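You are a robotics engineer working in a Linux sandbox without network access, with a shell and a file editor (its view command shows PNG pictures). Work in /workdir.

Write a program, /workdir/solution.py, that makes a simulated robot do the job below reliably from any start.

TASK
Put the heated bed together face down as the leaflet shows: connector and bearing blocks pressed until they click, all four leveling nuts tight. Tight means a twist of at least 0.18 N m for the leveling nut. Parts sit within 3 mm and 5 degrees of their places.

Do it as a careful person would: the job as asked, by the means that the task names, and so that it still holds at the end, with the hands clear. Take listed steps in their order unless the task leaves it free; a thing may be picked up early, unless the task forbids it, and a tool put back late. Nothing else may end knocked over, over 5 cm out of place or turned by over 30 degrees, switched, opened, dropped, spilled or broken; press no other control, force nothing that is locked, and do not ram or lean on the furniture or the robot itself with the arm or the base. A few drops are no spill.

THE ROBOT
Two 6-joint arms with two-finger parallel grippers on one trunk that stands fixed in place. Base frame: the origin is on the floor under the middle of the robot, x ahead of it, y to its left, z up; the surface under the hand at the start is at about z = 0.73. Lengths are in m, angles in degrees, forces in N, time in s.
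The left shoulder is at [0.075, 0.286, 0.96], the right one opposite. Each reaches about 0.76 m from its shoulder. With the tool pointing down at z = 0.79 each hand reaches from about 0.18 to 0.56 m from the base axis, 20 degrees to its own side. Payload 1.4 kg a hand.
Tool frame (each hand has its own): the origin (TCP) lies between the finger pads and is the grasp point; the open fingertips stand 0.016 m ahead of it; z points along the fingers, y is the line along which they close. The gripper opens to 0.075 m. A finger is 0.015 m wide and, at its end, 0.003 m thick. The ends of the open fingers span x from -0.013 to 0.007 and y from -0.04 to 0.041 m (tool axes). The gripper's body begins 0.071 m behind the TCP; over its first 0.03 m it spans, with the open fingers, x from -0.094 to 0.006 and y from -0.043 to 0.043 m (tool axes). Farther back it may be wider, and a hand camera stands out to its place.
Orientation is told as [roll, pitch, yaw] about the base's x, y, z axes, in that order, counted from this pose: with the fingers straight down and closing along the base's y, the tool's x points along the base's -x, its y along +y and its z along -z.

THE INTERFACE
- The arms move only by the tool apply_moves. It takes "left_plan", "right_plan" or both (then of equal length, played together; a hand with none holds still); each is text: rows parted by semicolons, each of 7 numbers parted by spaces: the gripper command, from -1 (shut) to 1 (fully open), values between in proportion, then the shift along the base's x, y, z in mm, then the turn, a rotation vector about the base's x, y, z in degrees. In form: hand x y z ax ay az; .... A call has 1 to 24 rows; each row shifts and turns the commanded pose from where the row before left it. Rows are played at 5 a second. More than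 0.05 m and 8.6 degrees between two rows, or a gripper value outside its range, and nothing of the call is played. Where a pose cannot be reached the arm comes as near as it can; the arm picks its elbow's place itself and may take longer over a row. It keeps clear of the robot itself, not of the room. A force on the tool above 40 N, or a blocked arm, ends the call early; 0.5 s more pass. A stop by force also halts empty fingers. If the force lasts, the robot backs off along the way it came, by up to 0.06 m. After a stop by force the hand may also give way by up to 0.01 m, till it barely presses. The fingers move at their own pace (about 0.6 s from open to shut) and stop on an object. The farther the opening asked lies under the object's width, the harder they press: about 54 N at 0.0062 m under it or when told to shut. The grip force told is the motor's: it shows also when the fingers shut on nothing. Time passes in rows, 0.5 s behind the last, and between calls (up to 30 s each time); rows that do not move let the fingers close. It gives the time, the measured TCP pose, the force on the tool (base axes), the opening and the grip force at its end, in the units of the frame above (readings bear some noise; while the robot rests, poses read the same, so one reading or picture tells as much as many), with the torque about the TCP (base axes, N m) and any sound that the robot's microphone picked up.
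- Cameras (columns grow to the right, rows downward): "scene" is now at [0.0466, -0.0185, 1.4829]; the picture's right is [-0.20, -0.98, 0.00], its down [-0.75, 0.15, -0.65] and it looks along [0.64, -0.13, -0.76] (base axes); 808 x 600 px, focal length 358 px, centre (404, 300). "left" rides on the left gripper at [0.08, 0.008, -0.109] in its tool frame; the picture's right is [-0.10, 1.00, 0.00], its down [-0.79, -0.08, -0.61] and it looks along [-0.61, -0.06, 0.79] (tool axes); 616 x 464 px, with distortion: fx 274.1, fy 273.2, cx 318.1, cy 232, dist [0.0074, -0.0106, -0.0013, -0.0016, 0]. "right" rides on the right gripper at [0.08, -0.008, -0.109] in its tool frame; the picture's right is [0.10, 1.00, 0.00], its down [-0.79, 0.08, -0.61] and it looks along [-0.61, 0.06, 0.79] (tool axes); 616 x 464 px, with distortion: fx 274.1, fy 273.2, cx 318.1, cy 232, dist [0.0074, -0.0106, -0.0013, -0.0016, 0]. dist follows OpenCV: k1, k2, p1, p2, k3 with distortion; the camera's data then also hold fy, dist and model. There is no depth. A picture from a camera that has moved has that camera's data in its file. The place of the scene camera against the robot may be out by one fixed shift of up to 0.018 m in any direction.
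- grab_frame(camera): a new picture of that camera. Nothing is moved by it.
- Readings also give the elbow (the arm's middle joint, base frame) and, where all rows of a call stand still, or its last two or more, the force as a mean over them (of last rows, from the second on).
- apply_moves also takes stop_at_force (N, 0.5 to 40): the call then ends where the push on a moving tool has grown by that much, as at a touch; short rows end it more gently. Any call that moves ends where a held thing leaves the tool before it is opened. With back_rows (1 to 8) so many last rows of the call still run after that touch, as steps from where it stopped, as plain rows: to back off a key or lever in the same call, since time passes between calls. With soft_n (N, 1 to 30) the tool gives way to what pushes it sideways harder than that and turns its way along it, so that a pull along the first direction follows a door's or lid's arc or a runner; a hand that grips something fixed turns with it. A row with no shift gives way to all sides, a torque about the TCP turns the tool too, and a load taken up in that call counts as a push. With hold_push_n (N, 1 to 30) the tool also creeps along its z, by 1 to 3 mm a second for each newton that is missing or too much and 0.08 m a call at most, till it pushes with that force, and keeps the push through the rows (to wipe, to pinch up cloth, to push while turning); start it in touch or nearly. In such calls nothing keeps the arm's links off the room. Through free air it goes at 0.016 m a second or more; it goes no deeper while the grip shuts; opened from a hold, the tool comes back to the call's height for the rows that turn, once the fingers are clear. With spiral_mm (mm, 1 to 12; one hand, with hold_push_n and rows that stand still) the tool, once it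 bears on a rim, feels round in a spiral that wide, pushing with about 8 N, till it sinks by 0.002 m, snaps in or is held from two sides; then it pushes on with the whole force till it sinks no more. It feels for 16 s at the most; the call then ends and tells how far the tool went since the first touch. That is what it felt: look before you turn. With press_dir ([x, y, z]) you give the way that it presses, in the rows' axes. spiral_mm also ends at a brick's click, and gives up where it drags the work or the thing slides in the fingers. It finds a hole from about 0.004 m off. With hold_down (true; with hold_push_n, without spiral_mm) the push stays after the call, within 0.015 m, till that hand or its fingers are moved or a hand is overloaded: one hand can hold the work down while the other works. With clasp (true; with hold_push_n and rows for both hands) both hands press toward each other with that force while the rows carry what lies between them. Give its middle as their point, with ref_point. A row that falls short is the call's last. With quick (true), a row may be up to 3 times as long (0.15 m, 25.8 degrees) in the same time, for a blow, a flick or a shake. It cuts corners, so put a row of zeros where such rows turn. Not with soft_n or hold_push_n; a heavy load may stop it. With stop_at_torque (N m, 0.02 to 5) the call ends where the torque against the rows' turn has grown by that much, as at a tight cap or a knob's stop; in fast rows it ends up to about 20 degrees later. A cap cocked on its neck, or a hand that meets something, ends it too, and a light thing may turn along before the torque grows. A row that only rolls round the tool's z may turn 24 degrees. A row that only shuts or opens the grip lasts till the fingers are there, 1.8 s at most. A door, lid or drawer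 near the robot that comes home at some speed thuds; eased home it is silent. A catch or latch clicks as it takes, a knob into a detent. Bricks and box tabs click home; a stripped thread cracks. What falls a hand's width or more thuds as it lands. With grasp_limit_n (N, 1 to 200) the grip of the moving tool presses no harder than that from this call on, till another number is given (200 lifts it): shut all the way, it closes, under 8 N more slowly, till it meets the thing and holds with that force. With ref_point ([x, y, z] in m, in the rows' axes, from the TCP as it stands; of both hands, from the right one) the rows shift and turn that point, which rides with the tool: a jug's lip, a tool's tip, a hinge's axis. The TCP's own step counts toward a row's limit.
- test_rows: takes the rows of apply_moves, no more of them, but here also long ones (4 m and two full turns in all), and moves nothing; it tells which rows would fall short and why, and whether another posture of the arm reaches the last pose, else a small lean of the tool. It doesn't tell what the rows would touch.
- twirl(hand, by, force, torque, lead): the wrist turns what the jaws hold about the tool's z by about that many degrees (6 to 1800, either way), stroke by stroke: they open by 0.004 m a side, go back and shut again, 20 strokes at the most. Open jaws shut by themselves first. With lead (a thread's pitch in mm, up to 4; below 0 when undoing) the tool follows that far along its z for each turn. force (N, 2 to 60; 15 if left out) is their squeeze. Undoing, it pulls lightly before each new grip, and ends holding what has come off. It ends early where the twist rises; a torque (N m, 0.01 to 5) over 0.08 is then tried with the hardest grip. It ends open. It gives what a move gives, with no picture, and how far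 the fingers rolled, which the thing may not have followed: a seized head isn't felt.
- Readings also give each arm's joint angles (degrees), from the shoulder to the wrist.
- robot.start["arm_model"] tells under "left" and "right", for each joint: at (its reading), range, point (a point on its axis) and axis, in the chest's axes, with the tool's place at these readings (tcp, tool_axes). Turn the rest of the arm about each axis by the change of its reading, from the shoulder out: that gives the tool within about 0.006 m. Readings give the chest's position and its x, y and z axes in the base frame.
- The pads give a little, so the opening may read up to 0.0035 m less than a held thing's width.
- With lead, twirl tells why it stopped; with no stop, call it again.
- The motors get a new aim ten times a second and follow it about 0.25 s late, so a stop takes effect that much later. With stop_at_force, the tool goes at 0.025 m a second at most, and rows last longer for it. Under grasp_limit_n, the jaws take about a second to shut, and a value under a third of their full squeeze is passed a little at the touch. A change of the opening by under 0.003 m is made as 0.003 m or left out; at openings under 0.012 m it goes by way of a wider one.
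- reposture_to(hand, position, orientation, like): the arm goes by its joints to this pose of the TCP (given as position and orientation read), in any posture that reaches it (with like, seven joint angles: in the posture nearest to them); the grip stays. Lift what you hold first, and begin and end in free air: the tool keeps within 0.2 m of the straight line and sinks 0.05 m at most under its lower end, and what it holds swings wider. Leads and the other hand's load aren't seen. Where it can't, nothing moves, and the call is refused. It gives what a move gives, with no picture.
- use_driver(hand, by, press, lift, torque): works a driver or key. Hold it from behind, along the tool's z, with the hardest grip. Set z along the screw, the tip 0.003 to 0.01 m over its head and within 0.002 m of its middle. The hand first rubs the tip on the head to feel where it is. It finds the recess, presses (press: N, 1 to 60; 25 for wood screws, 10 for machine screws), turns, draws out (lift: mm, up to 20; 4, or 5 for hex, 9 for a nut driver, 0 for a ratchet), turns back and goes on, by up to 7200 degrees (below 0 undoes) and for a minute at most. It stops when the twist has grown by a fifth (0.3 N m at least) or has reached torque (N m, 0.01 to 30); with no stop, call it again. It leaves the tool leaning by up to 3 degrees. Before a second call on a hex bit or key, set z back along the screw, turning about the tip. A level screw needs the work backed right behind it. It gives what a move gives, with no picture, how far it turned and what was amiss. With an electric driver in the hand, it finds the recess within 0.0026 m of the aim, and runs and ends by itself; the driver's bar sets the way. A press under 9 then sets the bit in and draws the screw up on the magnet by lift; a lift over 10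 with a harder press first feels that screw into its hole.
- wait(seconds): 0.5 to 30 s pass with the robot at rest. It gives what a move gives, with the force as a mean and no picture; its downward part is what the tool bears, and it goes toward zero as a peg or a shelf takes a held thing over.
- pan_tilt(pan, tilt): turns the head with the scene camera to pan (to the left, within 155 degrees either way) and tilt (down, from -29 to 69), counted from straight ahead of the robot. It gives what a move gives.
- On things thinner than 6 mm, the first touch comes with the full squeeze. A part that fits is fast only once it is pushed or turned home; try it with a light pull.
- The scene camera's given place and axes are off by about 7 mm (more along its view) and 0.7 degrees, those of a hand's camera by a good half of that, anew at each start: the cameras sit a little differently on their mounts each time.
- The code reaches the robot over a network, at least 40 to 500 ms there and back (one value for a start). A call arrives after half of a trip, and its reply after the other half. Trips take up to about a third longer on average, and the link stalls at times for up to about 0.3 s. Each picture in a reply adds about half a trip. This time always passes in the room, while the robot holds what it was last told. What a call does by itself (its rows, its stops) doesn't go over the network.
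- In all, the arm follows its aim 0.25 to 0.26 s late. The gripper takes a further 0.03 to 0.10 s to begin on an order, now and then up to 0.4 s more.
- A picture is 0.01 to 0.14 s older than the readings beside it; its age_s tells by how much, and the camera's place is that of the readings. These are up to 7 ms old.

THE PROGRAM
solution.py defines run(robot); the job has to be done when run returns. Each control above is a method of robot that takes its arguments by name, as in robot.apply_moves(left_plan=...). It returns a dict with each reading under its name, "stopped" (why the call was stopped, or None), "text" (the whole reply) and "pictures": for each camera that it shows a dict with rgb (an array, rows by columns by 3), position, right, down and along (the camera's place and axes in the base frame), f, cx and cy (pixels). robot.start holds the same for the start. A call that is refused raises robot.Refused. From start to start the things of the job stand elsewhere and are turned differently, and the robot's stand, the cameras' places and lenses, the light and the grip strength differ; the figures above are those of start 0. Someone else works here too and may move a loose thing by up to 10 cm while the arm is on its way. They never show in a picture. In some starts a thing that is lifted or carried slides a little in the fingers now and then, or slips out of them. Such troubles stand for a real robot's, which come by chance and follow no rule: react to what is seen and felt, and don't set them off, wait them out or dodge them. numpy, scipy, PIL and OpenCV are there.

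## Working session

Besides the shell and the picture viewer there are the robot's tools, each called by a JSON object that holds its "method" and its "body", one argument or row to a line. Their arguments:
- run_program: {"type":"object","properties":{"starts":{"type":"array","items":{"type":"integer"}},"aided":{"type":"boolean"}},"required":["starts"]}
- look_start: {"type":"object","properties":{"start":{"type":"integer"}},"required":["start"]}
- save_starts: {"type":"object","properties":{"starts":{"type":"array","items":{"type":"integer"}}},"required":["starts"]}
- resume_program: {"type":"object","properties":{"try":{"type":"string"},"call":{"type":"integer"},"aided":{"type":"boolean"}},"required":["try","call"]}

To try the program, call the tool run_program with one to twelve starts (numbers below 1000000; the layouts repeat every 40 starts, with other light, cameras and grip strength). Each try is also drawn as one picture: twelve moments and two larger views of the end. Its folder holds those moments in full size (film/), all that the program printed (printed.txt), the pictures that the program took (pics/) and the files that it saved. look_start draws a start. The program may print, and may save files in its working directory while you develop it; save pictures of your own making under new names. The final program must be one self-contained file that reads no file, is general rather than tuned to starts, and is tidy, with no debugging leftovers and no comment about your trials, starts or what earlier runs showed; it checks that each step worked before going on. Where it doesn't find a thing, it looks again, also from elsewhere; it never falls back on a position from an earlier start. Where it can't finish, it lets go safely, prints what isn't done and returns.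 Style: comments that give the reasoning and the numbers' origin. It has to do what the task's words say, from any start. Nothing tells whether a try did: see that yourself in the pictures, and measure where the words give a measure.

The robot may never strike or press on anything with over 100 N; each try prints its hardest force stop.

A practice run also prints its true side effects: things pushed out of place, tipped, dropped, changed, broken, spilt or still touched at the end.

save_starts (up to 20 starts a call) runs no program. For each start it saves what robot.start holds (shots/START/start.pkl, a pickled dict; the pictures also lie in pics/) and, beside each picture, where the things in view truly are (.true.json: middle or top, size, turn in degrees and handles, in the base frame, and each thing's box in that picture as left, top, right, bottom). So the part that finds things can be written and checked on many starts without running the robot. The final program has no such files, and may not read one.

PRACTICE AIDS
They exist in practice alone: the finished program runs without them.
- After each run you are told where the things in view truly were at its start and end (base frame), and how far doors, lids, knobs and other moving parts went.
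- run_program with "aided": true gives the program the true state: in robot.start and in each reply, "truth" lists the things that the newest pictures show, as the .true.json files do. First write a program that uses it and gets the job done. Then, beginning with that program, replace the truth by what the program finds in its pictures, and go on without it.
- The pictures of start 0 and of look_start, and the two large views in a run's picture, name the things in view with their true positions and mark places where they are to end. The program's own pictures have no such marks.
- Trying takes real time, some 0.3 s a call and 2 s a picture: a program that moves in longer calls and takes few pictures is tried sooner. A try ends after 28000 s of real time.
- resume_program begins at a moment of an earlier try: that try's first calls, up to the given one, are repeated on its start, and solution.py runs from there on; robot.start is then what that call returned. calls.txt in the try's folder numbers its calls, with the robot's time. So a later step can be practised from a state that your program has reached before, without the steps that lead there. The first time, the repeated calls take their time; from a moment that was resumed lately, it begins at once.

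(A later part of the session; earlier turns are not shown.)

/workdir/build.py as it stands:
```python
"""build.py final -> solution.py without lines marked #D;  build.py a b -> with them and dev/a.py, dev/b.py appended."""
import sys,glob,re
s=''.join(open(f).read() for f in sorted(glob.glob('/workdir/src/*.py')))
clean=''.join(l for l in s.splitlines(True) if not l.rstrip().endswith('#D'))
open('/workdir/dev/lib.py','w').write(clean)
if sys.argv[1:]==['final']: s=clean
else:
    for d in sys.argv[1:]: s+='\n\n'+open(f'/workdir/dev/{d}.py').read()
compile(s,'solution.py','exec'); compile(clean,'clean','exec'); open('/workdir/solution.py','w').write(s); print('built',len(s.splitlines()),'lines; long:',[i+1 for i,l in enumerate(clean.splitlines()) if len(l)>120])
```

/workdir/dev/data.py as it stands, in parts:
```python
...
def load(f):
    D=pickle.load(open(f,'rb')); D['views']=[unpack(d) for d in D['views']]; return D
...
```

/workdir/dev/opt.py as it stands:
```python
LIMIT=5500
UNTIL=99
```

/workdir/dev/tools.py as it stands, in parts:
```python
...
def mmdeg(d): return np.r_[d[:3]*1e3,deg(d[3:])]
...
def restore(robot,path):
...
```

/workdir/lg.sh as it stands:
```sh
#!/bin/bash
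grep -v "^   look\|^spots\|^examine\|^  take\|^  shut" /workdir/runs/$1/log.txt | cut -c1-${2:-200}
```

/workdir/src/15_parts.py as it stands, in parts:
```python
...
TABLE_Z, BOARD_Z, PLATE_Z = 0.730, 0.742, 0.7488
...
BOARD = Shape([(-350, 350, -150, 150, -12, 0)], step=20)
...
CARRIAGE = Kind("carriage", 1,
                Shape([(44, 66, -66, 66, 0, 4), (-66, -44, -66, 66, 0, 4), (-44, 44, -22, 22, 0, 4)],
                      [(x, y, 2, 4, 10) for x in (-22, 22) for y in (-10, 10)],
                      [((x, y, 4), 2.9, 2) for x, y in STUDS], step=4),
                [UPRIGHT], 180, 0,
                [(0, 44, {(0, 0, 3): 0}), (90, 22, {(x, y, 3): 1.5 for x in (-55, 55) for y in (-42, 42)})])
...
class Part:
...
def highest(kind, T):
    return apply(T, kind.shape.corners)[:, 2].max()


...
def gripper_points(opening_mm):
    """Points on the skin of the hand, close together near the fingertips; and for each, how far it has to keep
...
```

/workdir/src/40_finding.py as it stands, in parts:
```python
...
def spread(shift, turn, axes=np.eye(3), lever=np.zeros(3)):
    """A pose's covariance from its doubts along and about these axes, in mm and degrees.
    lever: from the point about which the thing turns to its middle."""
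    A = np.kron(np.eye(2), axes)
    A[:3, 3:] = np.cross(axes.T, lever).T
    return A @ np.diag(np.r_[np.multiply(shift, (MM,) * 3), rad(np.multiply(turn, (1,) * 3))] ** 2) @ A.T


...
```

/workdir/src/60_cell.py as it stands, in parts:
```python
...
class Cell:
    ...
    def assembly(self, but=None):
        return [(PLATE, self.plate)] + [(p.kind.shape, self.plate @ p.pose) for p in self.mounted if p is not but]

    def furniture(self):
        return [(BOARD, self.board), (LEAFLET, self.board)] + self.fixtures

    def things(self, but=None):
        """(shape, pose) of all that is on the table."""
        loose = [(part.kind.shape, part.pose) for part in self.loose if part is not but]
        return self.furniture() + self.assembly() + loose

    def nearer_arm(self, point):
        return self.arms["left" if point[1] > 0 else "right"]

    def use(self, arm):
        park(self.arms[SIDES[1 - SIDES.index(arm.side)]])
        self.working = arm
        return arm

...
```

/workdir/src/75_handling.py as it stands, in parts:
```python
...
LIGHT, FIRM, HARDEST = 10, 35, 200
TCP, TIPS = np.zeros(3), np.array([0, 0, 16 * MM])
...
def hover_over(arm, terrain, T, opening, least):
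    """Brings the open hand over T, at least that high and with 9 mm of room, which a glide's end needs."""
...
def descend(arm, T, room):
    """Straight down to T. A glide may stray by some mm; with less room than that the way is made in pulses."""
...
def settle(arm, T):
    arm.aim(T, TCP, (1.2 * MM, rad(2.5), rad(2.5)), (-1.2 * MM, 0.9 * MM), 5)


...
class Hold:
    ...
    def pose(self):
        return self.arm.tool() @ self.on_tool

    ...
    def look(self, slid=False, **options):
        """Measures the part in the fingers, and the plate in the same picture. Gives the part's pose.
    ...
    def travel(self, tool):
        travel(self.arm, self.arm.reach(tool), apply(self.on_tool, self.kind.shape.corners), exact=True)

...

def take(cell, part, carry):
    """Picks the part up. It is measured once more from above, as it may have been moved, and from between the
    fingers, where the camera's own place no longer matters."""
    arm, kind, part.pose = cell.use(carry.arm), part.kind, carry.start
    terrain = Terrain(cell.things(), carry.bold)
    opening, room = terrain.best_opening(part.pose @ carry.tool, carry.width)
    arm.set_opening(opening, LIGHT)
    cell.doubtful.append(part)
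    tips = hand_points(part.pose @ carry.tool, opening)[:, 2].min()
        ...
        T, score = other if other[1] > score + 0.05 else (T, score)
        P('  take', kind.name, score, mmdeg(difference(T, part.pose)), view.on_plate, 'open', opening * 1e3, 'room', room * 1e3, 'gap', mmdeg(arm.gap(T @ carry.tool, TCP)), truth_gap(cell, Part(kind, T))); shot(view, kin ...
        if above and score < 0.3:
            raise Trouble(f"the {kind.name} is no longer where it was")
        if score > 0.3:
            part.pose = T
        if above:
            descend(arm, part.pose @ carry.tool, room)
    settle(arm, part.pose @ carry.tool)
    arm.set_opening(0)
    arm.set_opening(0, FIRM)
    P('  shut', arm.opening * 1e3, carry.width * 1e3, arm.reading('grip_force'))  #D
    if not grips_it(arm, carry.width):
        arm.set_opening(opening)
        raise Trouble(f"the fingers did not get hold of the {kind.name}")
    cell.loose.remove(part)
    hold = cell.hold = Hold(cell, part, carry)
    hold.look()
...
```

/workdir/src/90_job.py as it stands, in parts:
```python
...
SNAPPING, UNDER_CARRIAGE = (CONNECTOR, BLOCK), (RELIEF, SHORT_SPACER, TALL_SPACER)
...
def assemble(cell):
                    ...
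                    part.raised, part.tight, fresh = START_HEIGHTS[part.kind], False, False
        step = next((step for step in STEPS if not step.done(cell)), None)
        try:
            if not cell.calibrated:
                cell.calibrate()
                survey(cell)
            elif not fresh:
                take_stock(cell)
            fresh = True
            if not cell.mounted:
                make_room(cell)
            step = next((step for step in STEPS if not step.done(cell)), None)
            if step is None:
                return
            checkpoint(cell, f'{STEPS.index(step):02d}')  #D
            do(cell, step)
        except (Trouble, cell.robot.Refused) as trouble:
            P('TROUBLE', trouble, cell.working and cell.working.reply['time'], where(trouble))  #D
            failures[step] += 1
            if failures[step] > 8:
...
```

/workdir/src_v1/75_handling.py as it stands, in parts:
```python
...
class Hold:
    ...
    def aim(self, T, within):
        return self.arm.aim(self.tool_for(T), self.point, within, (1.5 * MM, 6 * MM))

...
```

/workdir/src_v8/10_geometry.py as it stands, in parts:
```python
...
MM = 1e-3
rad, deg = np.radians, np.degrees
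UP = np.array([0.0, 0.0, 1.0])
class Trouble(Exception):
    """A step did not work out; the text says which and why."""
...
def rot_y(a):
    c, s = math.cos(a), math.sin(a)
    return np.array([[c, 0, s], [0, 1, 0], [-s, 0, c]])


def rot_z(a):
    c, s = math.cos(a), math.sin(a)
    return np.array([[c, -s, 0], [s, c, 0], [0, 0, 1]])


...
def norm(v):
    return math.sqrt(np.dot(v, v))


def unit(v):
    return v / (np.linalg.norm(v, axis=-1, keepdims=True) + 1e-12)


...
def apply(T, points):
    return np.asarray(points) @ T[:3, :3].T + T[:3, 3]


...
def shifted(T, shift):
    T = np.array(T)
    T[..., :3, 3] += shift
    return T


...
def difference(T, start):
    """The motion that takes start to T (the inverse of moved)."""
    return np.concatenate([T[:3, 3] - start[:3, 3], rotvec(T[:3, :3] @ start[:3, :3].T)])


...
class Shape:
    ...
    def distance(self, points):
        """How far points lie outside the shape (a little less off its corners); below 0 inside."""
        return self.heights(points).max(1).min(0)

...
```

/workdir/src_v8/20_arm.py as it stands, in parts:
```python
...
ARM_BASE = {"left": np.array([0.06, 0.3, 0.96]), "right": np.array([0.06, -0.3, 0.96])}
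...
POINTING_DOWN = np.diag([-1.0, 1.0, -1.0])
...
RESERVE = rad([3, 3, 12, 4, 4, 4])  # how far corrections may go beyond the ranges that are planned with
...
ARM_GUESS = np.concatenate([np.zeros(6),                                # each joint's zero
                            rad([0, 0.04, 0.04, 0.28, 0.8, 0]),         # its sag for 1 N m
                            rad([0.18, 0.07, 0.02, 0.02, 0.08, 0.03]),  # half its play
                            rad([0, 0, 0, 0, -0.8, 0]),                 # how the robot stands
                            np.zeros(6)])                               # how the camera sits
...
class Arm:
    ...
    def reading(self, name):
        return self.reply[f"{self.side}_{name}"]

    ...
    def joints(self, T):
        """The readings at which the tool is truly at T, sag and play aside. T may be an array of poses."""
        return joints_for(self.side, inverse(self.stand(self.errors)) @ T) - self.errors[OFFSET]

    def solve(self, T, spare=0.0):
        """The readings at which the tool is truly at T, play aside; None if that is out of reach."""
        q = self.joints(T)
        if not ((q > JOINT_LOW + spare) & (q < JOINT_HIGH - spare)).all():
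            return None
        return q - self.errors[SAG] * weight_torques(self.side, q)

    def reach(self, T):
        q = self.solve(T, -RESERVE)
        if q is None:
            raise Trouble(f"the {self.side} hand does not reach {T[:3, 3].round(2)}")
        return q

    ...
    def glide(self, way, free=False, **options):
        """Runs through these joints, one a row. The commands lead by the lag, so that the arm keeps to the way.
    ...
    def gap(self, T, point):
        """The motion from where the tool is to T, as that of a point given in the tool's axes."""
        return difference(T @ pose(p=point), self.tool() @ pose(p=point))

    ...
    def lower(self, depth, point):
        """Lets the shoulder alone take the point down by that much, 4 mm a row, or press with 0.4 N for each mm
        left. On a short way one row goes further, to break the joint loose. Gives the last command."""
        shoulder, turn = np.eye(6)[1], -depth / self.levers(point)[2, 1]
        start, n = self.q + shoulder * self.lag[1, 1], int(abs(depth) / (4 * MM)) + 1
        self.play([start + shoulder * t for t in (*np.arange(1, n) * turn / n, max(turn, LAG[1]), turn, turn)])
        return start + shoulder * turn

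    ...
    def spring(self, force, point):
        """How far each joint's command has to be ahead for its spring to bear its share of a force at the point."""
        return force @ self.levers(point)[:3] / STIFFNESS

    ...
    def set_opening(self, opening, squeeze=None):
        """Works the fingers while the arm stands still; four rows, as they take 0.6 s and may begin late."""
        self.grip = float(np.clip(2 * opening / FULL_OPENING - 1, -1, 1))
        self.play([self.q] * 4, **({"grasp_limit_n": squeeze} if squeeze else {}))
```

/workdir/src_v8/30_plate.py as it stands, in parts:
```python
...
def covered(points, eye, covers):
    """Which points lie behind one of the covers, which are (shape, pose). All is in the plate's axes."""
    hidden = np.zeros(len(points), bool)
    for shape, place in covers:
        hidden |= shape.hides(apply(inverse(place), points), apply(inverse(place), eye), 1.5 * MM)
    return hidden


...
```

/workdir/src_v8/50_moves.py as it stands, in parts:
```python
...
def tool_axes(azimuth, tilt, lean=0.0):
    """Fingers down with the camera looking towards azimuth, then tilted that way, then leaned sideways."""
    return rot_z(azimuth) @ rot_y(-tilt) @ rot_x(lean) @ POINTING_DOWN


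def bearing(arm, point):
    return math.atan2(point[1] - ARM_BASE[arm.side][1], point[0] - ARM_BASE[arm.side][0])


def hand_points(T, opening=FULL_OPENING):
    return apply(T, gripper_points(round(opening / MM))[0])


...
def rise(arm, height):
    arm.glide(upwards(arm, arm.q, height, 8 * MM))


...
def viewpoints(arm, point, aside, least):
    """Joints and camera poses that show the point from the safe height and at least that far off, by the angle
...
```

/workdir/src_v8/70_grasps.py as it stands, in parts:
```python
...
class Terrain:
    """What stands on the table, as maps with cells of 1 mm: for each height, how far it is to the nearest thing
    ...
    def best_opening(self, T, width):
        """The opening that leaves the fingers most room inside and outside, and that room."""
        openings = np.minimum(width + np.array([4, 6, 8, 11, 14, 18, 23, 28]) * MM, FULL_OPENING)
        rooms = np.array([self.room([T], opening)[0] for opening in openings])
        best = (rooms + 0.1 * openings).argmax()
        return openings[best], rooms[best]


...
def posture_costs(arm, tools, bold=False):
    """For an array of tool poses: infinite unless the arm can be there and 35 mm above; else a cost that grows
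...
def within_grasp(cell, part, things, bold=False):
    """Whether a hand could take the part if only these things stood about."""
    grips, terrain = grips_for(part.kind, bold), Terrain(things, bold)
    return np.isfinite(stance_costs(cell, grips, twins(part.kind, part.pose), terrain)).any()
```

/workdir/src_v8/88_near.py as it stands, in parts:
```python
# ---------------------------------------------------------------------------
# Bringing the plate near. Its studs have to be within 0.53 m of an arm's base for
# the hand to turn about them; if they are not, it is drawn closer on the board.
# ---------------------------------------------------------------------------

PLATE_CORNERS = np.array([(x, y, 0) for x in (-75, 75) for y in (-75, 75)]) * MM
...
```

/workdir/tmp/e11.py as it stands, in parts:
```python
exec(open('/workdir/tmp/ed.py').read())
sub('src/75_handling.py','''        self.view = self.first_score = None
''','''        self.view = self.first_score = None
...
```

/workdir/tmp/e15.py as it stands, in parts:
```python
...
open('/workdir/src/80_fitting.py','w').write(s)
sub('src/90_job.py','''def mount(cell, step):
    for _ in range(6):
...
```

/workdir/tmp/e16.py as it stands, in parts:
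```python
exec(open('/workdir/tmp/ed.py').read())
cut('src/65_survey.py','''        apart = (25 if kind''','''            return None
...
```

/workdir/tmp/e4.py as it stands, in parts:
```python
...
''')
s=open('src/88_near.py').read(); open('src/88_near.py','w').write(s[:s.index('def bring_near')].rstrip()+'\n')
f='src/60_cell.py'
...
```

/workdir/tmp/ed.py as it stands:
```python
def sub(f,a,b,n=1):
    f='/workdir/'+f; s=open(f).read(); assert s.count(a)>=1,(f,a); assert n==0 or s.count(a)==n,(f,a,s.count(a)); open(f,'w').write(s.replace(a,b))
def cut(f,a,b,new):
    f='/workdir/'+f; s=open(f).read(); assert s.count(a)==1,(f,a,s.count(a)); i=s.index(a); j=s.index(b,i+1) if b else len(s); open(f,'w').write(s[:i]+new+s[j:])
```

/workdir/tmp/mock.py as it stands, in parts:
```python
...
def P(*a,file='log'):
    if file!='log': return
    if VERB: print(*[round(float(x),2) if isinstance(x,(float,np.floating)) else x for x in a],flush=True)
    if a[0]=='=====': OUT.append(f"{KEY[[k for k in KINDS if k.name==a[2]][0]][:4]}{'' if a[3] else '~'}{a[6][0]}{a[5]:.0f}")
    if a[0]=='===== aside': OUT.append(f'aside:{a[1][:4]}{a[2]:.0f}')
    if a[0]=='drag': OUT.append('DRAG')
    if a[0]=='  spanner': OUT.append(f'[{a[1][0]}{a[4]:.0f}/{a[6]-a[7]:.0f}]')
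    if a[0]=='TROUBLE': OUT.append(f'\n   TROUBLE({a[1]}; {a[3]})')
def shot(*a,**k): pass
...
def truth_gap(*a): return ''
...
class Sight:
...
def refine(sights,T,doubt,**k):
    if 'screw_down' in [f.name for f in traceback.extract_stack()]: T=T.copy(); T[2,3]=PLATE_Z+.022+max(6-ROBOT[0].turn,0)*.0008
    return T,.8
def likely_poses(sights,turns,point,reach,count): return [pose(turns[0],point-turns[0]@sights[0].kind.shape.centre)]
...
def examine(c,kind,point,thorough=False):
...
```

```bash
cd /workdir && ls shots | wc -l; python3 - <<'EOF'
import json,glob,numpy as np
out=[]
for d in glob.glob('/workdir/shots/*'):
    n=int(d.split('/')[-1]); 
    f=glob.glob(d+'/pics/*scene*.true.json') or glob.glob(d+'/*scene*.true.json')
    t=json.load(open(f[0])); t=t['things'] if isinstance(t,dict) and 'things' in t else t
    for x in t:
        if 'centre' in x and any(k in x['name'] for k in('relief','connector','spacer','carriage','block','nut')):
            c=np.array(x['centre']); r=min(np.hypot(c[0]-.06,c[1]-s*.3) for s in(1,-1))
            if r>.63: out.append((round(r,3),n,x['name'],c.round(3).tolist(),x.get('tilt')))
for o in sorted(out)[::-1][:25]: print(o)
EOF
cat tmp/mock.py | head -120; grep -n "TROUBLE\|tall spacer" runs/036_start24/log.txt | cut -c1-180 | head -20
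```

```text
40
(np.float64(0.711), 24, 'tall bed spacer', [0.731, 0.066, 0.751], 0)
(np.float64(0.682), 24, 'bed carriage', [0.684, -0.026, 0.756], 0)
(np.float64(0.665), 25, 'leveling nut', [0.676, 0.049, 0.748], 0)
(np.float64(0.662), 15, 'leveling nut', [0.71, -0.174, 0.748], 0)
(np.float64(0.652), 12, 'linear bearing block', [0.67, -0.071, 0.754], 0)
(np.float64(0.641), 29, 'linear bearing block', [0.636, 0.018, 0.754], 0)
(np.float64(0.636), 2, 'leveling nut', [0.651, -0.065, 0.748], 0)
(np.float64(0.633), 35, 'leveling nut', [0.62, -0.005, 0.748], 0)
"""dry run of the whole job with perfect perception: finds python errors, reach failures, collisions, time"""
import sys,time,json,glob,pickle,traceback,os
src=''.join(open(f).read() for f in sorted(glob.glob('/workdir/src/*.py')))
exec(src); exec(open('/workdir/dev/tools.py').read())
VERB=os.environ.get('V'); OUT=[]
def P(*a,file='log'):
    if file!='log': return
    if VERB: print(*[round(float(x),2) if isinstance(x,(float,np.floating)) else x for x in a],flush=True)
    if a[0]=='=====': OUT.append(f"{KEY[[k for k in KINDS if k.name==a[2]][0]][:4]}{'' if a[3] else '~'}{a[6][0]}{a[5]:.0f}")
    if a[0]=='===== aside': OUT.append(f'aside:{a[1][:4]}{a[2]:.0f}')
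    if a[0]=='drag': OUT.append('DRAG')
    if a[0]=='  spanner': OUT.append(f'[{a[1][0]}{a[4]:.0f}/{a[6]-a[7]:.0f}]')
    if a[0]=='TROUBLE': OUT.append(f'\n   TROUBLE({a[1]}; {a[3]})')
def shot(*a,**k): pass
def checkpoint(c,n):
    if sum('TROUBLE' in o for o in OUT)>1: raise KeyError('two troubles')
def truth_gap(*a): return ''
class Refused(Exception): pass
rng=np.random.default_rng(0)
class Mock:
    Refused=Refused
    def __init__(s,n):
        s.start=pickle.load(open(f'/workdir/shots/{n}/start.pkl','rb')); s.time=0; s.calls=0; s.pics=0; s.width=0; s.sound=''; s.turn=0; s.tz=.07; s.cell=None; s.key=None
        s.q={d:read_joints(d,s.start) for d in SIDES}; s.cmd={d:read_tool(d,s.start) for d in SIDES}; s.open={d:.075 for d in SIDES}
    def reply(s,stopped=None):
        s.calls+=1; r={'time':round(s.time,1),'stopped':stopped,'text':'heard: '+s.sound}; s.sound=''
        for d in SIDES:
            q=s.q[d]; T=chain(d,q)[0]; R=T[:3,:3]@POINTING_DOWN; g=1 if d=='right' else -1
            r.update({d+'_position':T[:3,3].tolist(),d+'_orientation':deg([math.atan2(R[2,1],R[2,2]),-math.asin(R[2,0]),heading(R)]),d+'_opening':s.open[d],
              d+'_joint angles':deg([g*q[0],q[1],0,q[2],q[3],np.pi/2-g*q[4],-g*q[5]]),d+'_force':[0,0,0],d+'_wrist_torque':[0,0,s.tz],d+'_grip_force':0})
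        return r
    def follow(s,d):
        q=joints_for(d,s.cmd[d]); q[5]=s.q[d][5]+(q[5]-s.q[d][5]+np.pi)%(2*np.pi)-np.pi
        if not np.isfinite(q).all() or (q<JOINT_LOW-rad([5,5,14,6,6,6])).any() or (q>JOINT_HIGH+rad(6)).any():
            OUT.append(f'\n   LIMIT({deg(q).round()} {[f.name for f in traceback.extract_stack()][-7:-3]})'); return
        e=q-s.q[d]; s.q[d]=s.q[d]+np.sign(e)*np.maximum(np.abs(e)-LAG,0)
    def apply_moves(s,**k):
        d='left' if 'left_plan' in k else 'right'; rows=np.array([[float(v) for v in r.split()] for r in k[d+'_plan'].split(';')]); assert len(rows)<=24
        Ts=[]; stopped=None; names=[f.name for f in traceback.extract_stack()]
        for r in rows:
            assert norm(r[1:4])<=50 and norm(r[4:])<=8.6 and abs(r[0])<=1,r
            s.cmd[d]=moved(s.cmd[d],np.r_[r[1:4]*MM,rad(r[4:])]); q0=s.q[d][5]; s.follow(d); s.time+=.2; s.open[d]=max((r[0]+1)/2*.075,s.width-.0015 if r[0]<-.99 else 0)
            Ts.append(s.cell.arms[d].tool(s.cell.arms[d].state(s.q[d])))
            if 'stop_at_torque' in k:
                s.turn+=abs(q0-s.q[d][5])/2/np.pi
                if s.turn>6: stopped='torque'; s.cmd[d]=chain(d,s.q[d])[0]; break
        s.tz=s.tz+.03 if 'tighten' in names and len(rows)==2 else .07
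        if 'press' in names: s.sound='snap'
        s.time+=.8
        if 'travel' in names and s.cell.board is not None:
            c=s.cell; things=c.things(); key=[(id(a),b.tobytes()) for a,b in things]
            if key!=s.key: s.key=key; s.terr=Terrain(things)
            room=s.terr.room(Ts,s.open[d]); 
            if c.hold: room=np.minimum(room,[s.terr.distance(apply(T@c.hold.on_tool,c.hold.kind.shape.corners)).min()-1e-3 for T in Ts])
            if room[2:].size and room[2:].min()<0: OUT.append(f'\n   HIT({room.min()*1e3:.0f} row {room.argmin()}/{len(room)} at {Ts[room.argmin()][:3,3]*1e3} {names[-7:-4]})')
        return s.reply(stopped)
    def reposture_to(s,hand,position,orientation,like=None):
        r,p,y=rad(orientation); s.cmd[hand]=pose(rot_z(y)@rot_y(p)@rot_x(r)@POINTING_DOWN,position); s.follow(hand); s.time+=2.5; return s.reply()
def pulse(s,step):
    r=s.robot; r.q[s.side]=r.q[s.side]+step+(step!=0)*rng.normal(size=6)*PULSE_SCATTER*.7; r.cmd[s.side]=s.command=chain(s.side,s.q)[0]; r.time+=1.4; s.note(r.reply()); return True
Arm.pulse=pulse
_wob=Arm.wobble
def wobble(s,*a):
    _wob(s,*a); h=s.robot.cell.hold
    if h.kind is CONNECTOR:
        T=h.pose.copy(); T[:3,3]=apply(h.cell.plate,(.005,.06,.003)); s.robot.q[s.side]=s.reach(h.tool_for(T)); s.note(s.robot.reply()); s.robot.cmd[s.side]=s.command=chain(s.side,s.q)[0]
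Arm.wobble=wobble
def look(c,arm,held=(),**k):
    v=View(c.robot.start['pictures'][arm.side]); v.pose,v.on_plate=arm.camera(),100; v.hand=inverse(v.pose)@arm.tool(); c.robot.pics+=1; c.robot.calls+=1; c.robot.time+=1; return v
Cell.look=look
class Sight:
    def __init__(s,view,kind,b=()): s.view=view; s.kind=kind; s.shape=kind.shape
    def score(s,T): return .8
def refine(sights,T,doubt,**k):
    if 'screw_down' in [f.name for f in traceback.extract_stack()]: T=T.copy(); T[2,3]=PLATE_Z+.022+max(6-ROBOT[0].turn,0)*.0008
    return T,.8
def likely_poses(sights,turns,point,reach,count): return [pose(turns[0],point-turns[0]@sights[0].kind.shape.centre)]
_take,_drag,_screw,_set=take,drag_plate,screw_down,set_down
def take(c,p,k): c.robot.width=k.width; return _take(c,p,k)
def drag_plate(c,g): c.robot.width=.006; return _drag(c,g)
def screw_down(c,n): c.robot.width=.038; c.robot.turn=0; return _screw(c,n)
def set_down(h,g): ROBOT[0].last=h; return _set(h,g)
def examine(c,kind,point,thorough=False):
    v=[c.look_at(c.nearer_arm(point),point)]; c.look_at(c.nearer_arm(point),point,v)
    T=c.robot.last.part.pose
    if kind.period==np.pi: T=max((T,T@pose(rot_z(np.pi))),key=lambda T:max((T[:3,:3]@r[2])[2] for r in kind.rests))
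    F=laid_flat(kind,T)
    if F is None:
        rest=max(kind.rests,key=lambda r:(T[:3,:3]@r[2])[2]); up=T[:3,:3]@rest[2]
        if not kind.period and abs(T[2,2])<.6: up=unit(UP-T[:3,2]*T[2,2])
        F=turned(T,turn_onto(up,UP),apply(T,kind.shape.centre))
    p=Part(kind,F); p.pose=shifted(F,(ground(c.board,p.centre)-lowest(kind,F))*UP); c.loose.append(p); return p
def survey(c,attempts=2):
    for p in c.loose:
        v=[c.look_at(c.nearer_arm(p.centre),p.centre)]; c.look_at(c.nearer_arm(p.centre),p.centre,v)
    c.doubtful=[]
def calibrate(c):
    n=c.robot.n; seen={}; c.robot.cell=c
    for f in glob.glob(f'/workdir/shots/{n}/pics/*.true.json'):
        d=json.load(open(f)); d=d if isinstance(d,list) else d.get('things',d)
        for t in d:
            if 'size' in t: seen[t['name'],tuple(t['centre'])]=t
    tr=list(seen.values()); g=lambda s:[t for t in tr if s in t['name']][0]
    t=g('bed plate'); c.gauge=Gauge(c.arms,pose(rot_z(rad(t['yaw'])),(*t['centre'][:2],PLATE_Z)))
    t=g('work board'); T=pose(rot_z(rad(t['yaw'])),(*t['centre'][:2],BOARD_Z)); c.board=T if T[0,1]>0 else T@pose(rot_z(np.pi))
    for t in tr:
        for k in KINDS:
            if KEY[k] in t['name']:
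                p=np.array(t['centre']); Rm=rot_z(rad(t['yaw'])); tilt=t['tilt']
                if tilt>60:
                    Rm=Rm@rot_x(np.pi/2)
                    if tilt>170: Rm=Rm@rot_x(np.pi/2)
                elif tilt>2: Rm=rot(np.cross(UP,board_edge(c.board,p)[1])*rad(tilt))@Rm
                T=pose(Rm,p-Rm@k.shape.centre); c.loose.append(Part(k,T))
                if k is CARRIAGE: c.fixtures.append((RAILS,T))
    for k in KINDS:   # what the start pictures do not show
        while missing(c,k)>0:
            pl=free_places(c,k,Terrain(c.things()))[-1]; c.loose.append(Part(k,pose(p=pl))); OUT.append('(+'+KEY[k]+')')
    for a in c.arms.values(): a.calibrated=True; a.obstacles=[(ARM_STAND,np.eye(4)),(LEAFLET,inverse(c.board))]
    c.calibrated=Truegrep: runs/036_start24/log.txt: No such file or directory
```

```bash
cd /workdir && ls runs/036_start24 shots/24 shots/24/pics; cat runs/036_start24/printed.txt | head
```

```text
runs/036_start24:
pics

shots/24:
pics
start.pkl

shots/24/pics:
000_left.json
000_left.png
000_left.true.json
000_right.json
000_right.png
000_right.true.json
000_scene.json
000_scene.png
000_scene.true.json
```

View /workdir/shots/24/pics/000_scene.png

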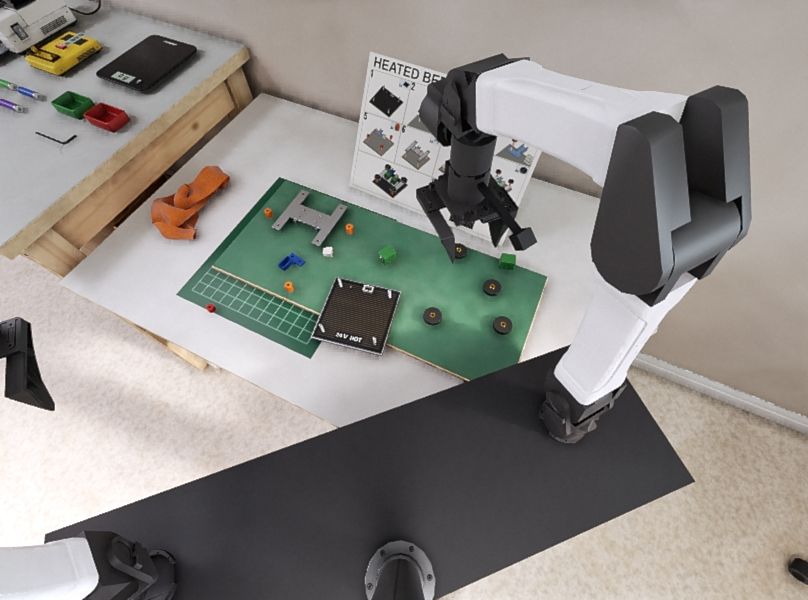

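```bash
cd /workdir && sed -n 120,150p tmp/mock.py; sed -i 's/^_take,_drag/def has_gone(c,p,v): return False\n_take,_drag/' tmp/mock.py; OMP_NUM_THREADS=1 timeout 500 python3 -u tmp/mock.py 24 | cut -c1-400; cat > tmp/rr.py <<'EOF'
exec(open('/workdir/tmp/rl.py').read())
cell=restore(None,'/workdir/runs/037_start66/c00_198.pkl'); arm=cell.arms['left']; arm.errors=ARM_GUESS.copy()
board=pose(p=(.65,.3,BOARD_Z)); terr=Terrain([(BOARD,board)],True)
for roll in (0,30,60,90):
  for tilt in (42,48,51,54,60,66,72):
    R=rot_y(-rad(tilt))@rot_z(rad(roll))@POINTING_DOWN
    res=[]
    for z in (4,9,14,18):
        best=0
        for r in np.arange(.6,.8,.002):
            T=pose(R,np.array([.06+r,.3,BOARD_Z+z*MM])-R@TIPS)
            if arm.solve(T,-0.6*RESERVE) is not None: best=r
        pts=apply(T,gripper_points(20)[0]); res.append(f'{best:.3f}/{(pts[:,2].min()-BOARD_Z)*1e3:4.0f}')
    print(roll,tilt,res)
EOF
python3 tmp/rr.py
```

```text
    c.calibrated=True
    c.robot.time+=100
Cell.calibrate=calibrate
if __name__=='__main__':
  for n in map(int,sys.argv[1:]):
    r=ROBOT[0]=Mock(n); r.n=n; OUT.clear(); t0=time.process_time()
    try:
        with contextlib.redirect_stdout(None if not VERB else sys.stdout): run(r)
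    except Exception: traceback.print_exc()
    print(n,' '.join(OUT),f'| {r.time:.0f}s calls {r.calls} pics {r.pics} cpu {time.process_time()-t0:.0f}',flush=True)
24 aside:tall14 
   LIMIT([-20.  83.  18.  26.   6.   5.] ['set_down', 'travel', 'travel', 'glide']) DRAG reli~l7 relir3 conn~r12 conn~r8 connr2 shorl3 tallr1 talll1 tallr2 carrl5 blocr1 blocr1 nutr1 [r12/180] nutr1 [r17/180] nutr1 [r17/170] nutr1 [r12/180] | 2554s calls 1176 pics 265 cpu 38
0 42 ['0.672/  -0', '0.672/   5', '0.672/  10', '0.672/  14']
0 48 ['0.694/  -1', '0.694/   4', '0.694/   9', '0.694/  13']
0 51 ['0.704/  -1', '0.704/   4', '0.704/   9', '0.704/  13']
0 54 ['0.714/  -4', '0.714/   1', '0.714/   6', '0.714/  10']
0 60 ['0.730/ -23', '0.732/ -18', '0.732/ -13', '0.732/  -9']
0 66 ['0.744/ -42', '0.744/ -37', '0.746/ -32', '0.746/ -28']
0 72 ['0.754/ -59', '0.756/ -54', '0.756/ -49', '0.756/ -45']
30 42 ['0.676/  -4', '0.676/   1', '0.676/   6', '0.676/  10']
30 48 ['0.698/  -5', '0.698/  -0', '0.698/   5', '0.698/   9']
30 51 ['0.708/  -5', '0.708/  -0', '0.708/   5', '0.708/   9']
30 54 ['0.716/  -6', '0.716/  -1', '0.716/   4', '0.718/   8']
30 60 ['0.732/ -21', '0.734/ -16', '0.734/ -11', '0.734/  -7']
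30 66 ['0.746/ -39', '0.746/ -34', '0.746/ -29', '0.748/ -25']
30 72 ['0.754/ -57', '0.756/ -52', '0.756/ -47', '0.758/ -43']
60 42 ['0.686/  -6', '0.686/  -1', '0.686/   4', '0.686/   8']
60 48 ['0.706/  -7', '0.706/  -2', '0.708/   3', '0.708/   7']
60 51 ['0.716/  -7', '0.716/  -2', '0.716/   3', '0.716/   7']
60 54 ['0.724/  -8', '0.724/  -3', '0.724/   2', '0.726/   6']
60 60 ['0.738/  -9', '0.738/  -4', '0.740/   1', '0.740/   5']
60 66 ['0.748/ -11', '0.750/  -6', '0.750/  -1', '0.752/   3']
60 72 ['0.756/ -27', '0.756/ -22', '0.758/ -17', '0.758/ -13']
90 42 ['0.702/  -5', '0.702/   0', '0.702/   5', '0.702/   9']
90 48 ['0.720/  -6', '0.720/  -1', '0.720/   4', '0.720/   8']
90 51 ['0.728/  -6', '0.728/  -1', '0.728/   4', '0.728/   8']
90 54 ['0.734/  -7', '0.736/  -2', '0.736/   3', '0.736/   7']
90 60 ['0.746/  -7', '0.746/  -2', '0.748/   3', '0.748/   7']
90 66 ['0.754/  -8', '0.754/  -3', '0.756/   2', '0.756/   6']
90 72 ['0.756/ -15', '0.758/ -10', '0.760/  -5', '0.760/  -1']
```

```bash
cd /workdir && cat > tmp/e17.py <<'EOF'
exec(open('/workdir/tmp/ed.py').read())
cut('src/75_handling.py','def take(cell, part, carry):','''    settle(arm, part.pose @ carry.tool)
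    arm.set_opening(0)''','''def measure_again(cell, arm, part, reach):
    """Sets a loose part's place right by a picture from where the hand is. False unless it shows within reach."""
    view, kind = cell.look(arm), part.kind
    doubt = spread((2, 2, 0.02), (0.02, 0.02, 3))  # a single picture tells nothing new of height and lean
    sights = [Sight(view, kind, cell.assembly())]
    starts = [part.pose, *likely_poses(sights, [part.pose[:3, :3]], part.centre, reach, 1)]
    (T, score), other = (refine(sights, start, doubt) for start in starts)
    T, score = other if other[1] > score + 0.05 else (T, score)
    P('  take', kind.name, score, mmdeg(difference(T, part.pose)), view.on_plate, 'open', arm.opening * 1e3, truth_gap(cell, Part(kind, T))); shot(view, kind, T, f'take {score:.2f}')  #D
    if score > 0.3:
        part.pose = T
    return score > 0.3


def take(cell, part, carry):
    """Picks the part up. It is measured once more from above, as it may have been moved, and from between the
    fingers, where the camera's own place no longer matters."""
    arm, kind, part.pose = cell.use(carry.arm), part.kind, carry.start
    terrain = Terrain(cell.things(), carry.bold)
    opening, room = terrain.best_opening(part.pose @ carry.tool, carry.width)
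    arm.set_opening(opening, LIGHT)
    cell.doubtful.append(part)
    tips = hand_points(part.pose @ carry.tool, opening)[:, 2].min()
    hover_over(arm, terrain, part.pose @ carry.tool, opening, highest(kind, part.pose) + 5 * MM - tips)
    if not measure_again(cell, arm, part, 9 * MM):
        raise Trouble(f"the {kind.name} is no longer where it was")
    descend(arm, part.pose @ carry.tool, room)
    measure_again(cell, arm, part, 5 * MM)
''')
sub('src/88_near.py','''# Bringing the plate near. Its studs have to be within 0.53 m of an arm's base for
# the hand to turn about them; if they are not, it is drawn closer on the board.
# ---------------------------------------------------------------------------
''','''# Bringing things near. A part has to be within about 0.69 m of an arm's base to be
# pinched, and the plate's studs within 0.53 m for the hand to turn about them.
# ---------------------------------------------------------------------------

def too_far(cell, part):
    far = norm((part.centre - ARM_BASE[cell.nearer_arm(part.centre).side])[:2]) > 0.64
    return far and part.kind is not CARRIAGE and not within_grasp(cell, part, cell.furniture())


def rake(cell, part):
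    """Rolled onto its side, the hand can tilt further before its camera meets the table, and reaches 4 cm more.
    The shut fingers are laid over the part's far edge, where it tips least, and draw it 45 mm closer with 3 N."""
    arm, terrain, best = cell.nearer_arm(part.centre), Terrain(cell.things(part)), (np.inf,)
    for turn, tilt, roll in itertools.product(rad(range(-24, 25, 8)), rad(range(48, 67, 6)), rad([90, -90])):
        R = tool_axes(bearing(arm, part.centre) + turn, tilt) @ rot_z(roll)
        out, top = unit(R[:, 2] * (1, 1, 0)), highest(part.kind, part.pose)
        tips = np.r_[(part.centre + 11 * MM * out)[:2], top + MM]
        way = np.array([pose(R, tips - back * out - R @ TIPS) for back in np.arange(0, 46, 5) * MM])
        path = terrain.distance(part.centre + way[:, :3, 3] - way[0, :3, 3]).min()
        cost = 0.1 * posture_costs(arm, way).max() + 5 * (path < part.kind.spot + 3 * MM)
        if terrain.room(shifted(way, -4 * MM * UP), 0).min() > 3 * MM:
            best = min(best, (cost, way, out), key=lambda b: b[0])
    if not np.isfinite(best[0]):
        return
    (_, way, out), planned = best, part.centre
    P('===== rake', part.kind.name, best[0], planned * 1e3, deg(arm.joints(way[0])))  #D
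    cell.use(arm).set_opening(0, HARDEST)
    cell.doubtful.append(part)
    travel(arm, arm.reach(shifted(way[0], 20 * MM * UP)), exact=True)
    if not measure_again(cell, arm, part, 9 * MM):
        raise Trouble(f"the {part.kind.name} is no longer where it was")
    way = shifted(way, part.centre - planned)
    arm.aim(way[0], TIPS, (2 * MM, rad(4), rad(5)), (4 * MM, 9 * MM))
    arm.lower(6 * MM - arm.gap(way[0], TIPS)[2], TIPS)
    P('  raking', mmdeg(arm.gap(way[0], TIPS)), arm.reading('force')); shot(cell.look(arm), part.kind, part.pose, 'rake')  #D
    down = arm.spring(-3 * UP, TIPS)
    arm.glide([arm.reach(T) + down for T in way[1:]])
    P('  raked', mmdeg(arm.gap(way[-1], TIPS)), arm.reading('force')); shot(cell.look(arm), part.kind, shifted(part.pose, -0.045 * out), 'rake')  #D
    rise(arm, 35 * MM)
    cell.loose.remove(part)
    if not examine(cell, part.kind, part.centre - 40 * MM * out, thorough=True):
        raise Trouble(f"the {part.kind.name} has not come along")

''')
sub('src/90_job.py','''            fresh = True
''','''            fresh = True
            for part in [part for part in cell.loose if too_far(cell, part)]:
                rake(cell, part)
''')
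sub('tmp/mock.py','''def set_down(h,g):''','''_rake=rake
def rake(c,p):
    import types; c.robot.width=0; c.robot.last=types.SimpleNamespace(part=Part(p.kind,shifted(p.pose,.045*unit((ARM_BASE[c.nearer_arm(p.centre).side]-p.centre)*(1,1,0))))); OUT.append('RAKE'); return _rake(c,p)
def set_down(h,g):''')
EOF
python3 tmp/e17.py; V=1 OMP_NUM_THREADS=1 timeout 500 python3 -u tmp/mock.py 24 | grep -i "rak\|^24\|LIMIT\|HIT\|TROUBLE\|Error" | cut -c1-400;  OMP_NUM_THREADS=1 timeout 500 python3 -u tmp/mock.py 25 15 12 | cut -c1-300
```

```text
===== rake tall spacer 1.77 [731.  66. 751.] [-21.9  83.7  34.6  14.5  -4.2 -93.4]
  raking [ 3.  -1.3  7.8 -0.4 -1.   0. ] [0, 0, 0]
  raked [21.1 -5.4 35.2 -1.4 -5.7 -0.2] [0, 0, 0]
24 RAKE DRAG reli~l7 relir3 conn~r9 connr2 shorl3 tallr2 talll1 talll5 carrl5 blocr1 blocr1 nutr1 [r12/180] nutr1 [r17/180] nutr1 [r17/170] nutr1 [r12/180] | 2420s calls 1107 pics 246 cpu 36
25 aside:tall2 aside:leve3 aside:leve9 
   LIMIT([-21.  80.  18.  41.  -3.  -3.] ['set_down', 'travel', 'travel', 'glide']) DRAG relil2 conn~l8 connl2 shorl1 talll1 talll1 talll1 carrl3 blocl1 blocr2 nutl1 [l17/170] nutl1 
   HIT(-1 row 0/22 at [463.9 201.3 778. ] ['take', 'take', 'hover_over']) [l17/170] nutl2 [l17/180] nutr2 [l12/180] | 2570s calls 1184 pics 268 cpu 45
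15  | 0s calls 0 pics 0 cpu 0
12 aside:leve3 aside:leve3 DRAG relir4 conn~l9 connr2 shorl2 tallr1 tallr3 talll2 carrl3 blocr1 blocr6 nutr1 [r12/180] nutr1 [r17/150] nutr1 
   HIT(-1 row 0/20 at [471.5 -99.2 769.3] ['take', 'take', 'hover_over']) [r17/180] nutr1 [r17/170] | 2494s calls 1148 pics 264 cpu 39Traceback (most recent call last):
  File "/workdir/tmp/mock.py", line 131, in <module>
    with contextlib.redirect_stdout(None if not VERB else sys.stdout): run(r)
                                                                       ~~~^^^
  File "<string>", line 2887, in run
  File "<string>", line 2860, in assemble
  File "/workdir/tmp/mock.py", line 109, in calibrate
    t=g('work board'); T=pose(rot_z(rad(t['yaw'])),(*t['centre'][:2],BOARD_Z)); c.board=T if T[0,1]>0 else T@pose(rot_z(np.pi))
  File "/workdir/tmp/mock.py", line 107, in <lambda>
    tr=list(seen.values()); g=lambda s:[t for t in tr if s in t['name']][0]
                                       ~~~~~~~~~~~~~~~~~~~~~~~~~~~~~~~~~^^^
IndexError: list index out of range
```

```bash
cd /workdir && cp -r src src_v9 && cat > dev/hook.py <<'EOF'
_restore=restore
def restore(r,p):
    c=_restore(r,p)
    for part in c.mounted:
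        if part.kind is CARRIAGE: part.tight=False
    return c
EOF
echo "FROM='037_start66/c07_525.pkl'; UNTIL=11; LIMIT=2800" > dev/opt.py; python3 build.py tools full res hook opt; python3 -c "import solution"
```

```text
built 3009 lines; long: [263]
```

{"method": "resume_program", "body": {
  "try": "037_start66",
  "call": 525,
  "aided": true
}}

```text
start 66: the program ran to its end; ended at 2016 s after 519 calls; force stops 0; side effects: none; picture: runs/038_start66/film.png
truly, at the start (base frame, m): heated bed plate middle [0.545, 0.02, 0.76], turned 101.0 degrees; strain relief middle [0.474, 0.21, 0.748], turned 19.0 degrees; tall bed spacer middle [0.42, 0.435, 0.739], turned 65.0 degrees; tall bed spacer middle [0.379, 0.16, 0.739], turned -131.0 degrees; short bed spacer middle [0.589, 0.352, 0.748], turned -90.0 degrees; tall bed spacer middle [0.383, 0.102, 0.739], turned 58.0 degrees; bed carriage middle [0.603, 0.258, 0.756], turned -89.0 degrees; heater connector middle [0.445, 0.263, 0.748], turned -179.0 degrees; linear bearing block middle [0.416, -0.031, 0.754], turned 7.0 degrees; linear bearing block middle [0.66, -0.23, 0.754], turned 92.0 degrees; leveling nut middle [0.385, -0.128, 0.741], turned 120.0 degrees; leveling nut middle [0.566, -0.249, 0.748], turned -36.0 degrees; leveling nut middle [0.521, -0.132, 0.748], turned -55.0 degrees; leveling nut middle [0.456, -0.187, 0.748], turned 17.0 degrees; orange cloth middle [0.528, 0.566, 0.748], its own corners [[0.634, 0.589, 0.731], [0.527, 0.595, 0.731], [0.462, 0.496, 0.744], [0.57, 0.621, 0.732]], 25% lying open; red parts tray middle [0.58, 0.79, 0.873], turned -90.0 degrees
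truly, at the end (base frame, m): heated bed plate middle [0.465, 0.002, 0.76], turned 89.0 degrees; strain relief middle [0.395, -0.041, 0.755], turned 90.0 degrees; tall bed spacer middle [0.52, -0.053, 0.758], turned 8.0 degrees; short bed spacer middle [0.259, -0.022, 0.736], turned 108.0 degrees; tall bed spacer middle [0.411, 0.058, 0.758], turned 22.0 degrees; bed carriage middle [0.465, 0.001, 0.772], turned -90.0 degrees; heater connector middle [0.406, 0.007, 0.76], turned 89.0 degrees; linear bearing block middle [0.464, -0.021, 0.783], turned -90.0 degrees; linear bearing block middle [0.465, 0.023, 0.785], turned 89.0 degrees; leveling nut middle [0.41, -0.052, 0.774], turned 52.0 degrees; leveling nut middle [0.566, -0.249, 0.748], turned -36.0 degrees; leveling nut middle [0.411, 0.058, 0.778], turned -93.0 degrees; leveling nut middle [0.456, -0.187, 0.748], turned 17.0 degrees; green work board middle [0.544, 0.043, 0.74], turned -89.0 degrees; heated bed leaflet middle [0.833, -0.012, 0.863], turned -87.0 degrees
enough
```

```bash
cd /workdir; ./lg.sh 038_start66 190 | grep -v "twist\|stroke\|  nut " | head -80
```

```text
SAVED c06_525 call 525 cpu 0.79
  gone? strain relief [100.] 1
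  gone? short spacer [] 3
  gone? tall spacer [93.4] 3
  gone? tall spacer [100.] 3
  gone? tall spacer [] 5
  in place? carriage 0.82 [ 0.4  0.2  0.1  0.1 -0.   0.3] 223 #535 TRUE-mine [0.  0.  0.2] tilt 0 yaw 0
SAVED c07_535 call 535 cpu 2.16
===== 947.7 bearing block final cost 1.21 right from [310.   57.7 742.3] 0.0 to [459.9 -18.3 768.8] 0.0 tilts 18.0 18.0 [-0.  -2.8 22.6] 26.0 [ 38.  50.  76.  37. -12. -31.]
  try 992.8 looks 3 miss [-0.4  0.1  0.  -0.1 -0.1 -1. ] height 3.04
  at [-0.4 -4.4  5.9 -0.3 -0.1 -1. ] read [-0.5 -4.7  5.4] [-2.2, -2.0, 4.0]
   depth fix [-0. -0.  0.]
  try 1003.2 looks 2 miss [ 0.4  0.1  0.   0.8  0.  -0.1] height 4.83
  at [-0.2 -0.   0.9  0.1  0.9  0.1] read [-0.7 -0.6  1.1] [-2.1, -1.9, 3.9]
   depth fix [ 0.  0. -0.]
  press 10 True [0.0, -0.4, 10.9] [ 0.   0.3  0.1  0.1  0.4 -0.1] []
TEXT #573 1009.9 apply_moves ['heard: snap']
  press 16 True [0.4, 0.9, 18.2] [ 0.1  0.3  0.6 -0.5  0.5 -0.1] ['snap']
SAVED c08_576 call 576 cpu 8.02
===== 1014.9 bearing block final cost 1.91 right from [ 652.7 -228.8  754.3] 0.0 to [460.1  25.5 768.8] 0.0 tilts 30.0 30.0 [-0.  -4.5 21.8] 26.0 [ 45.  49.  81.  26. -22. -35.]
  try 1050.2 looks 2 miss [-0.5 -1.   0.   0.3  0.6  0.3] height 3.11
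  at [-0.6  3.4  5.8  0.3  0.5  0.4] read [-0.7  3.1  4.6] [-2.1, -1.0, 5.0]
   depth fix [-0.3 -0.   0.2]
  try 1062.6 looks 3 miss [-0.1  0.4  0.  -0.7  0.5 -0.2] height 2.94
  at [ 1.   0.1  1.1 -0.7  0.1 -0.8] read [0.9 0.1 0.7] [-1.1, -2.2, 2.6]
   depth fix [-0.2 -0.   0.1]
  press 10 True [-0.7, 0.2, 11.3] [ 0.1  0.3  0.1  0.1  0.5 -0.1] []
  press 16 True [0.0, -0.2, 18.5] [-0.   0.4  0.2  0.3  0.7 -0.1] []
TEXT #616 1074.4 apply_moves ['heard: snap']
  press 22 True [-1.8, -2.8, 22.4] [ 0.1  0.7  0.5  0.3  0.9 -0.3] ['snap']
SAVED c09_619 call 619 cpu 13.93
===== 929.4 leveling nut final cost 2.07 left from [ 382.3 -126.2  741.7] 26.08 to [405.2 -52.5 773.8] 0.0 tilts 12.74 24.0 [-4.7  0.  18.2] 38.0 [-45.  46.  85.  26.  -1.   2.]
  try 1123.7 looks 3 miss [ 0.6  0.9  0.  -0.7  0.2 -0.6] height 5.47
  at [ 1.8 -3.6  8.8 -0.6  0.  -0.4] read [ 0.9 -3.5  8.3] [-2.0, 1.7, 4.0]
   depth fix [-0.2  0.2  0.2]
  try 1136.4 looks 3 miss [-0.3 -0.   0.   0.6  1.1 -0.9] height 2.75
  at [-0.9  0.4  5.3  0.3  0.8 -1.4] read [-0.9  0.1  5. ] [-1.3, 2.3, 3.6]
   depth fix [ 0.1 -0.2 -0.1]
  spanner right 2.56 tilt 17.0 az 80.0 -90.0
TEXT #861 1643.9 apply_moves ['stopped in row 15 (right hand): the torque grew by the amount asked; the commanded pose is now the measured one']
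SAVED c10_878 call 878 cpu 35.21
===== 1670.3 leveling nut final cost 1.2 right from [ 518.4 -129.4  748.2] 0.0 to [407.3  59.7 773.8] 0.0 tilts 18.0 18.0 [-3.6  0.  18.6] 38.0 [48. 51. 74. 35. -2.  3.]
  try 1696.5 looks 2 miss [-0.1  0.5  0.   1.6  0.6 -0.4] height 5.49
  at [ 0.1  5.   7.   1.5  0.5 -0.5] read [-0.5  5.3  7. ] [-1.3, -1.5, 3.4]
   depth fix [-1.2 -1.3  1.6]
  try 1707.5 looks 2 miss [ 0.  -0.4  0.  -0.1  0.4  1.8] height 4.64
  at [-0.4  0.4  5.2 -0.2  0.4  1.3] read [-0.8 -0.1  4.9] [-1.7, -2.1, 4.4]
   depth fix [ 0.   0.1 -0.1]
  spanner left 2.57 tilt 17.0 az 90.0 -90.0
TEXT #1002 1959.2 apply_moves ['stopped in row 21 (left hand): the torque grew by the amount asked; the commanded pose is now the measured one']
SAVED c11_1044 call 1044 cpu 48.98
END 1044 2016.2 cpu 48.98
```

```bash
cd /workdir && cat > tmp/vp.py <<'EOF'
exec(open('/workdir/tmp/rl.py').read())
for run in ('66','69','72','75','76','78','63'):
  cell=restore(None,glob.glob(f'/workdir/runs/037_start{run}/c07*.pkl')[0]); out=[]
  for part in cell.mounted:
    if part.kind in UNDER_CARRIAGE:
        pts=apply(cell.plate @ part.pose, np.vstack([0.6 * s + 0.4 * s.mean(0) for s in part.kind.shape.solids])); c=apply(cell.plate,part.centre); o=[]
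        for aside,dist in ((8,0),(22,0),(22,.2)):
            arm=cell.nearer_arm(c)
            o.append(max([int((~covered(pts,T[:3,3],cell.assembly(but=part))).sum()) for q,T in viewpoints(arm,c,rad(aside),dist)]+[0]))
        out.append((part.kind.name[:5],o))
  print(run,out)
EOF
OMP_NUM_THREADS=1 python3 tmp/vp.py
```

```text
66 [('strai', [24, 24, 24]), ('short', [11, 7, 7]), ('tall ', [11, 10, 10]), ('tall ', [11, 11, 11]), ('tall ', [11, 11, 11])]
69 [('strai', [24, 24, 24]), ('short', [10, 7, 7]), ('tall ', [10, 10, 10]), ('tall ', [11, 11, 11]), ('tall ', [11, 10, 11])]
72 [('strai', [24, 24, 24]), ('short', [10, 7, 7]), ('tall ', [10, 10, 10]), ('tall ', [10, 10, 10]), ('tall ', [11, 10, 10])]
75 [('strai', [23, 24, 24]), ('short', [10, 7, 7]), ('tall ', [10, 10, 10]), ('tall ', [11, 11, 11]), ('tall ', [11, 10, 10])]
76 [('strai', [24, 24, 24]), ('short', [10, 7, 7]), ('tall ', [11, 10, 10]), ('tall ', [11, 10, 10]), ('tall ', [10, 10, 10])]
78 [('strai', [23, 23, 23]), ('short', [10, 7, 7]), ('tall ', [11, 11, 11]), ('tall ', [10, 10, 10]), ('tall ', [11, 11, 11])]
63 [('strai', [24, 24, 24]), ('short', [10, 7, 7]), ('tall ', [10, 10, 10]), ('tall ', [10, 10, 10]), ('tall ', [10, 10, 10])]
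```

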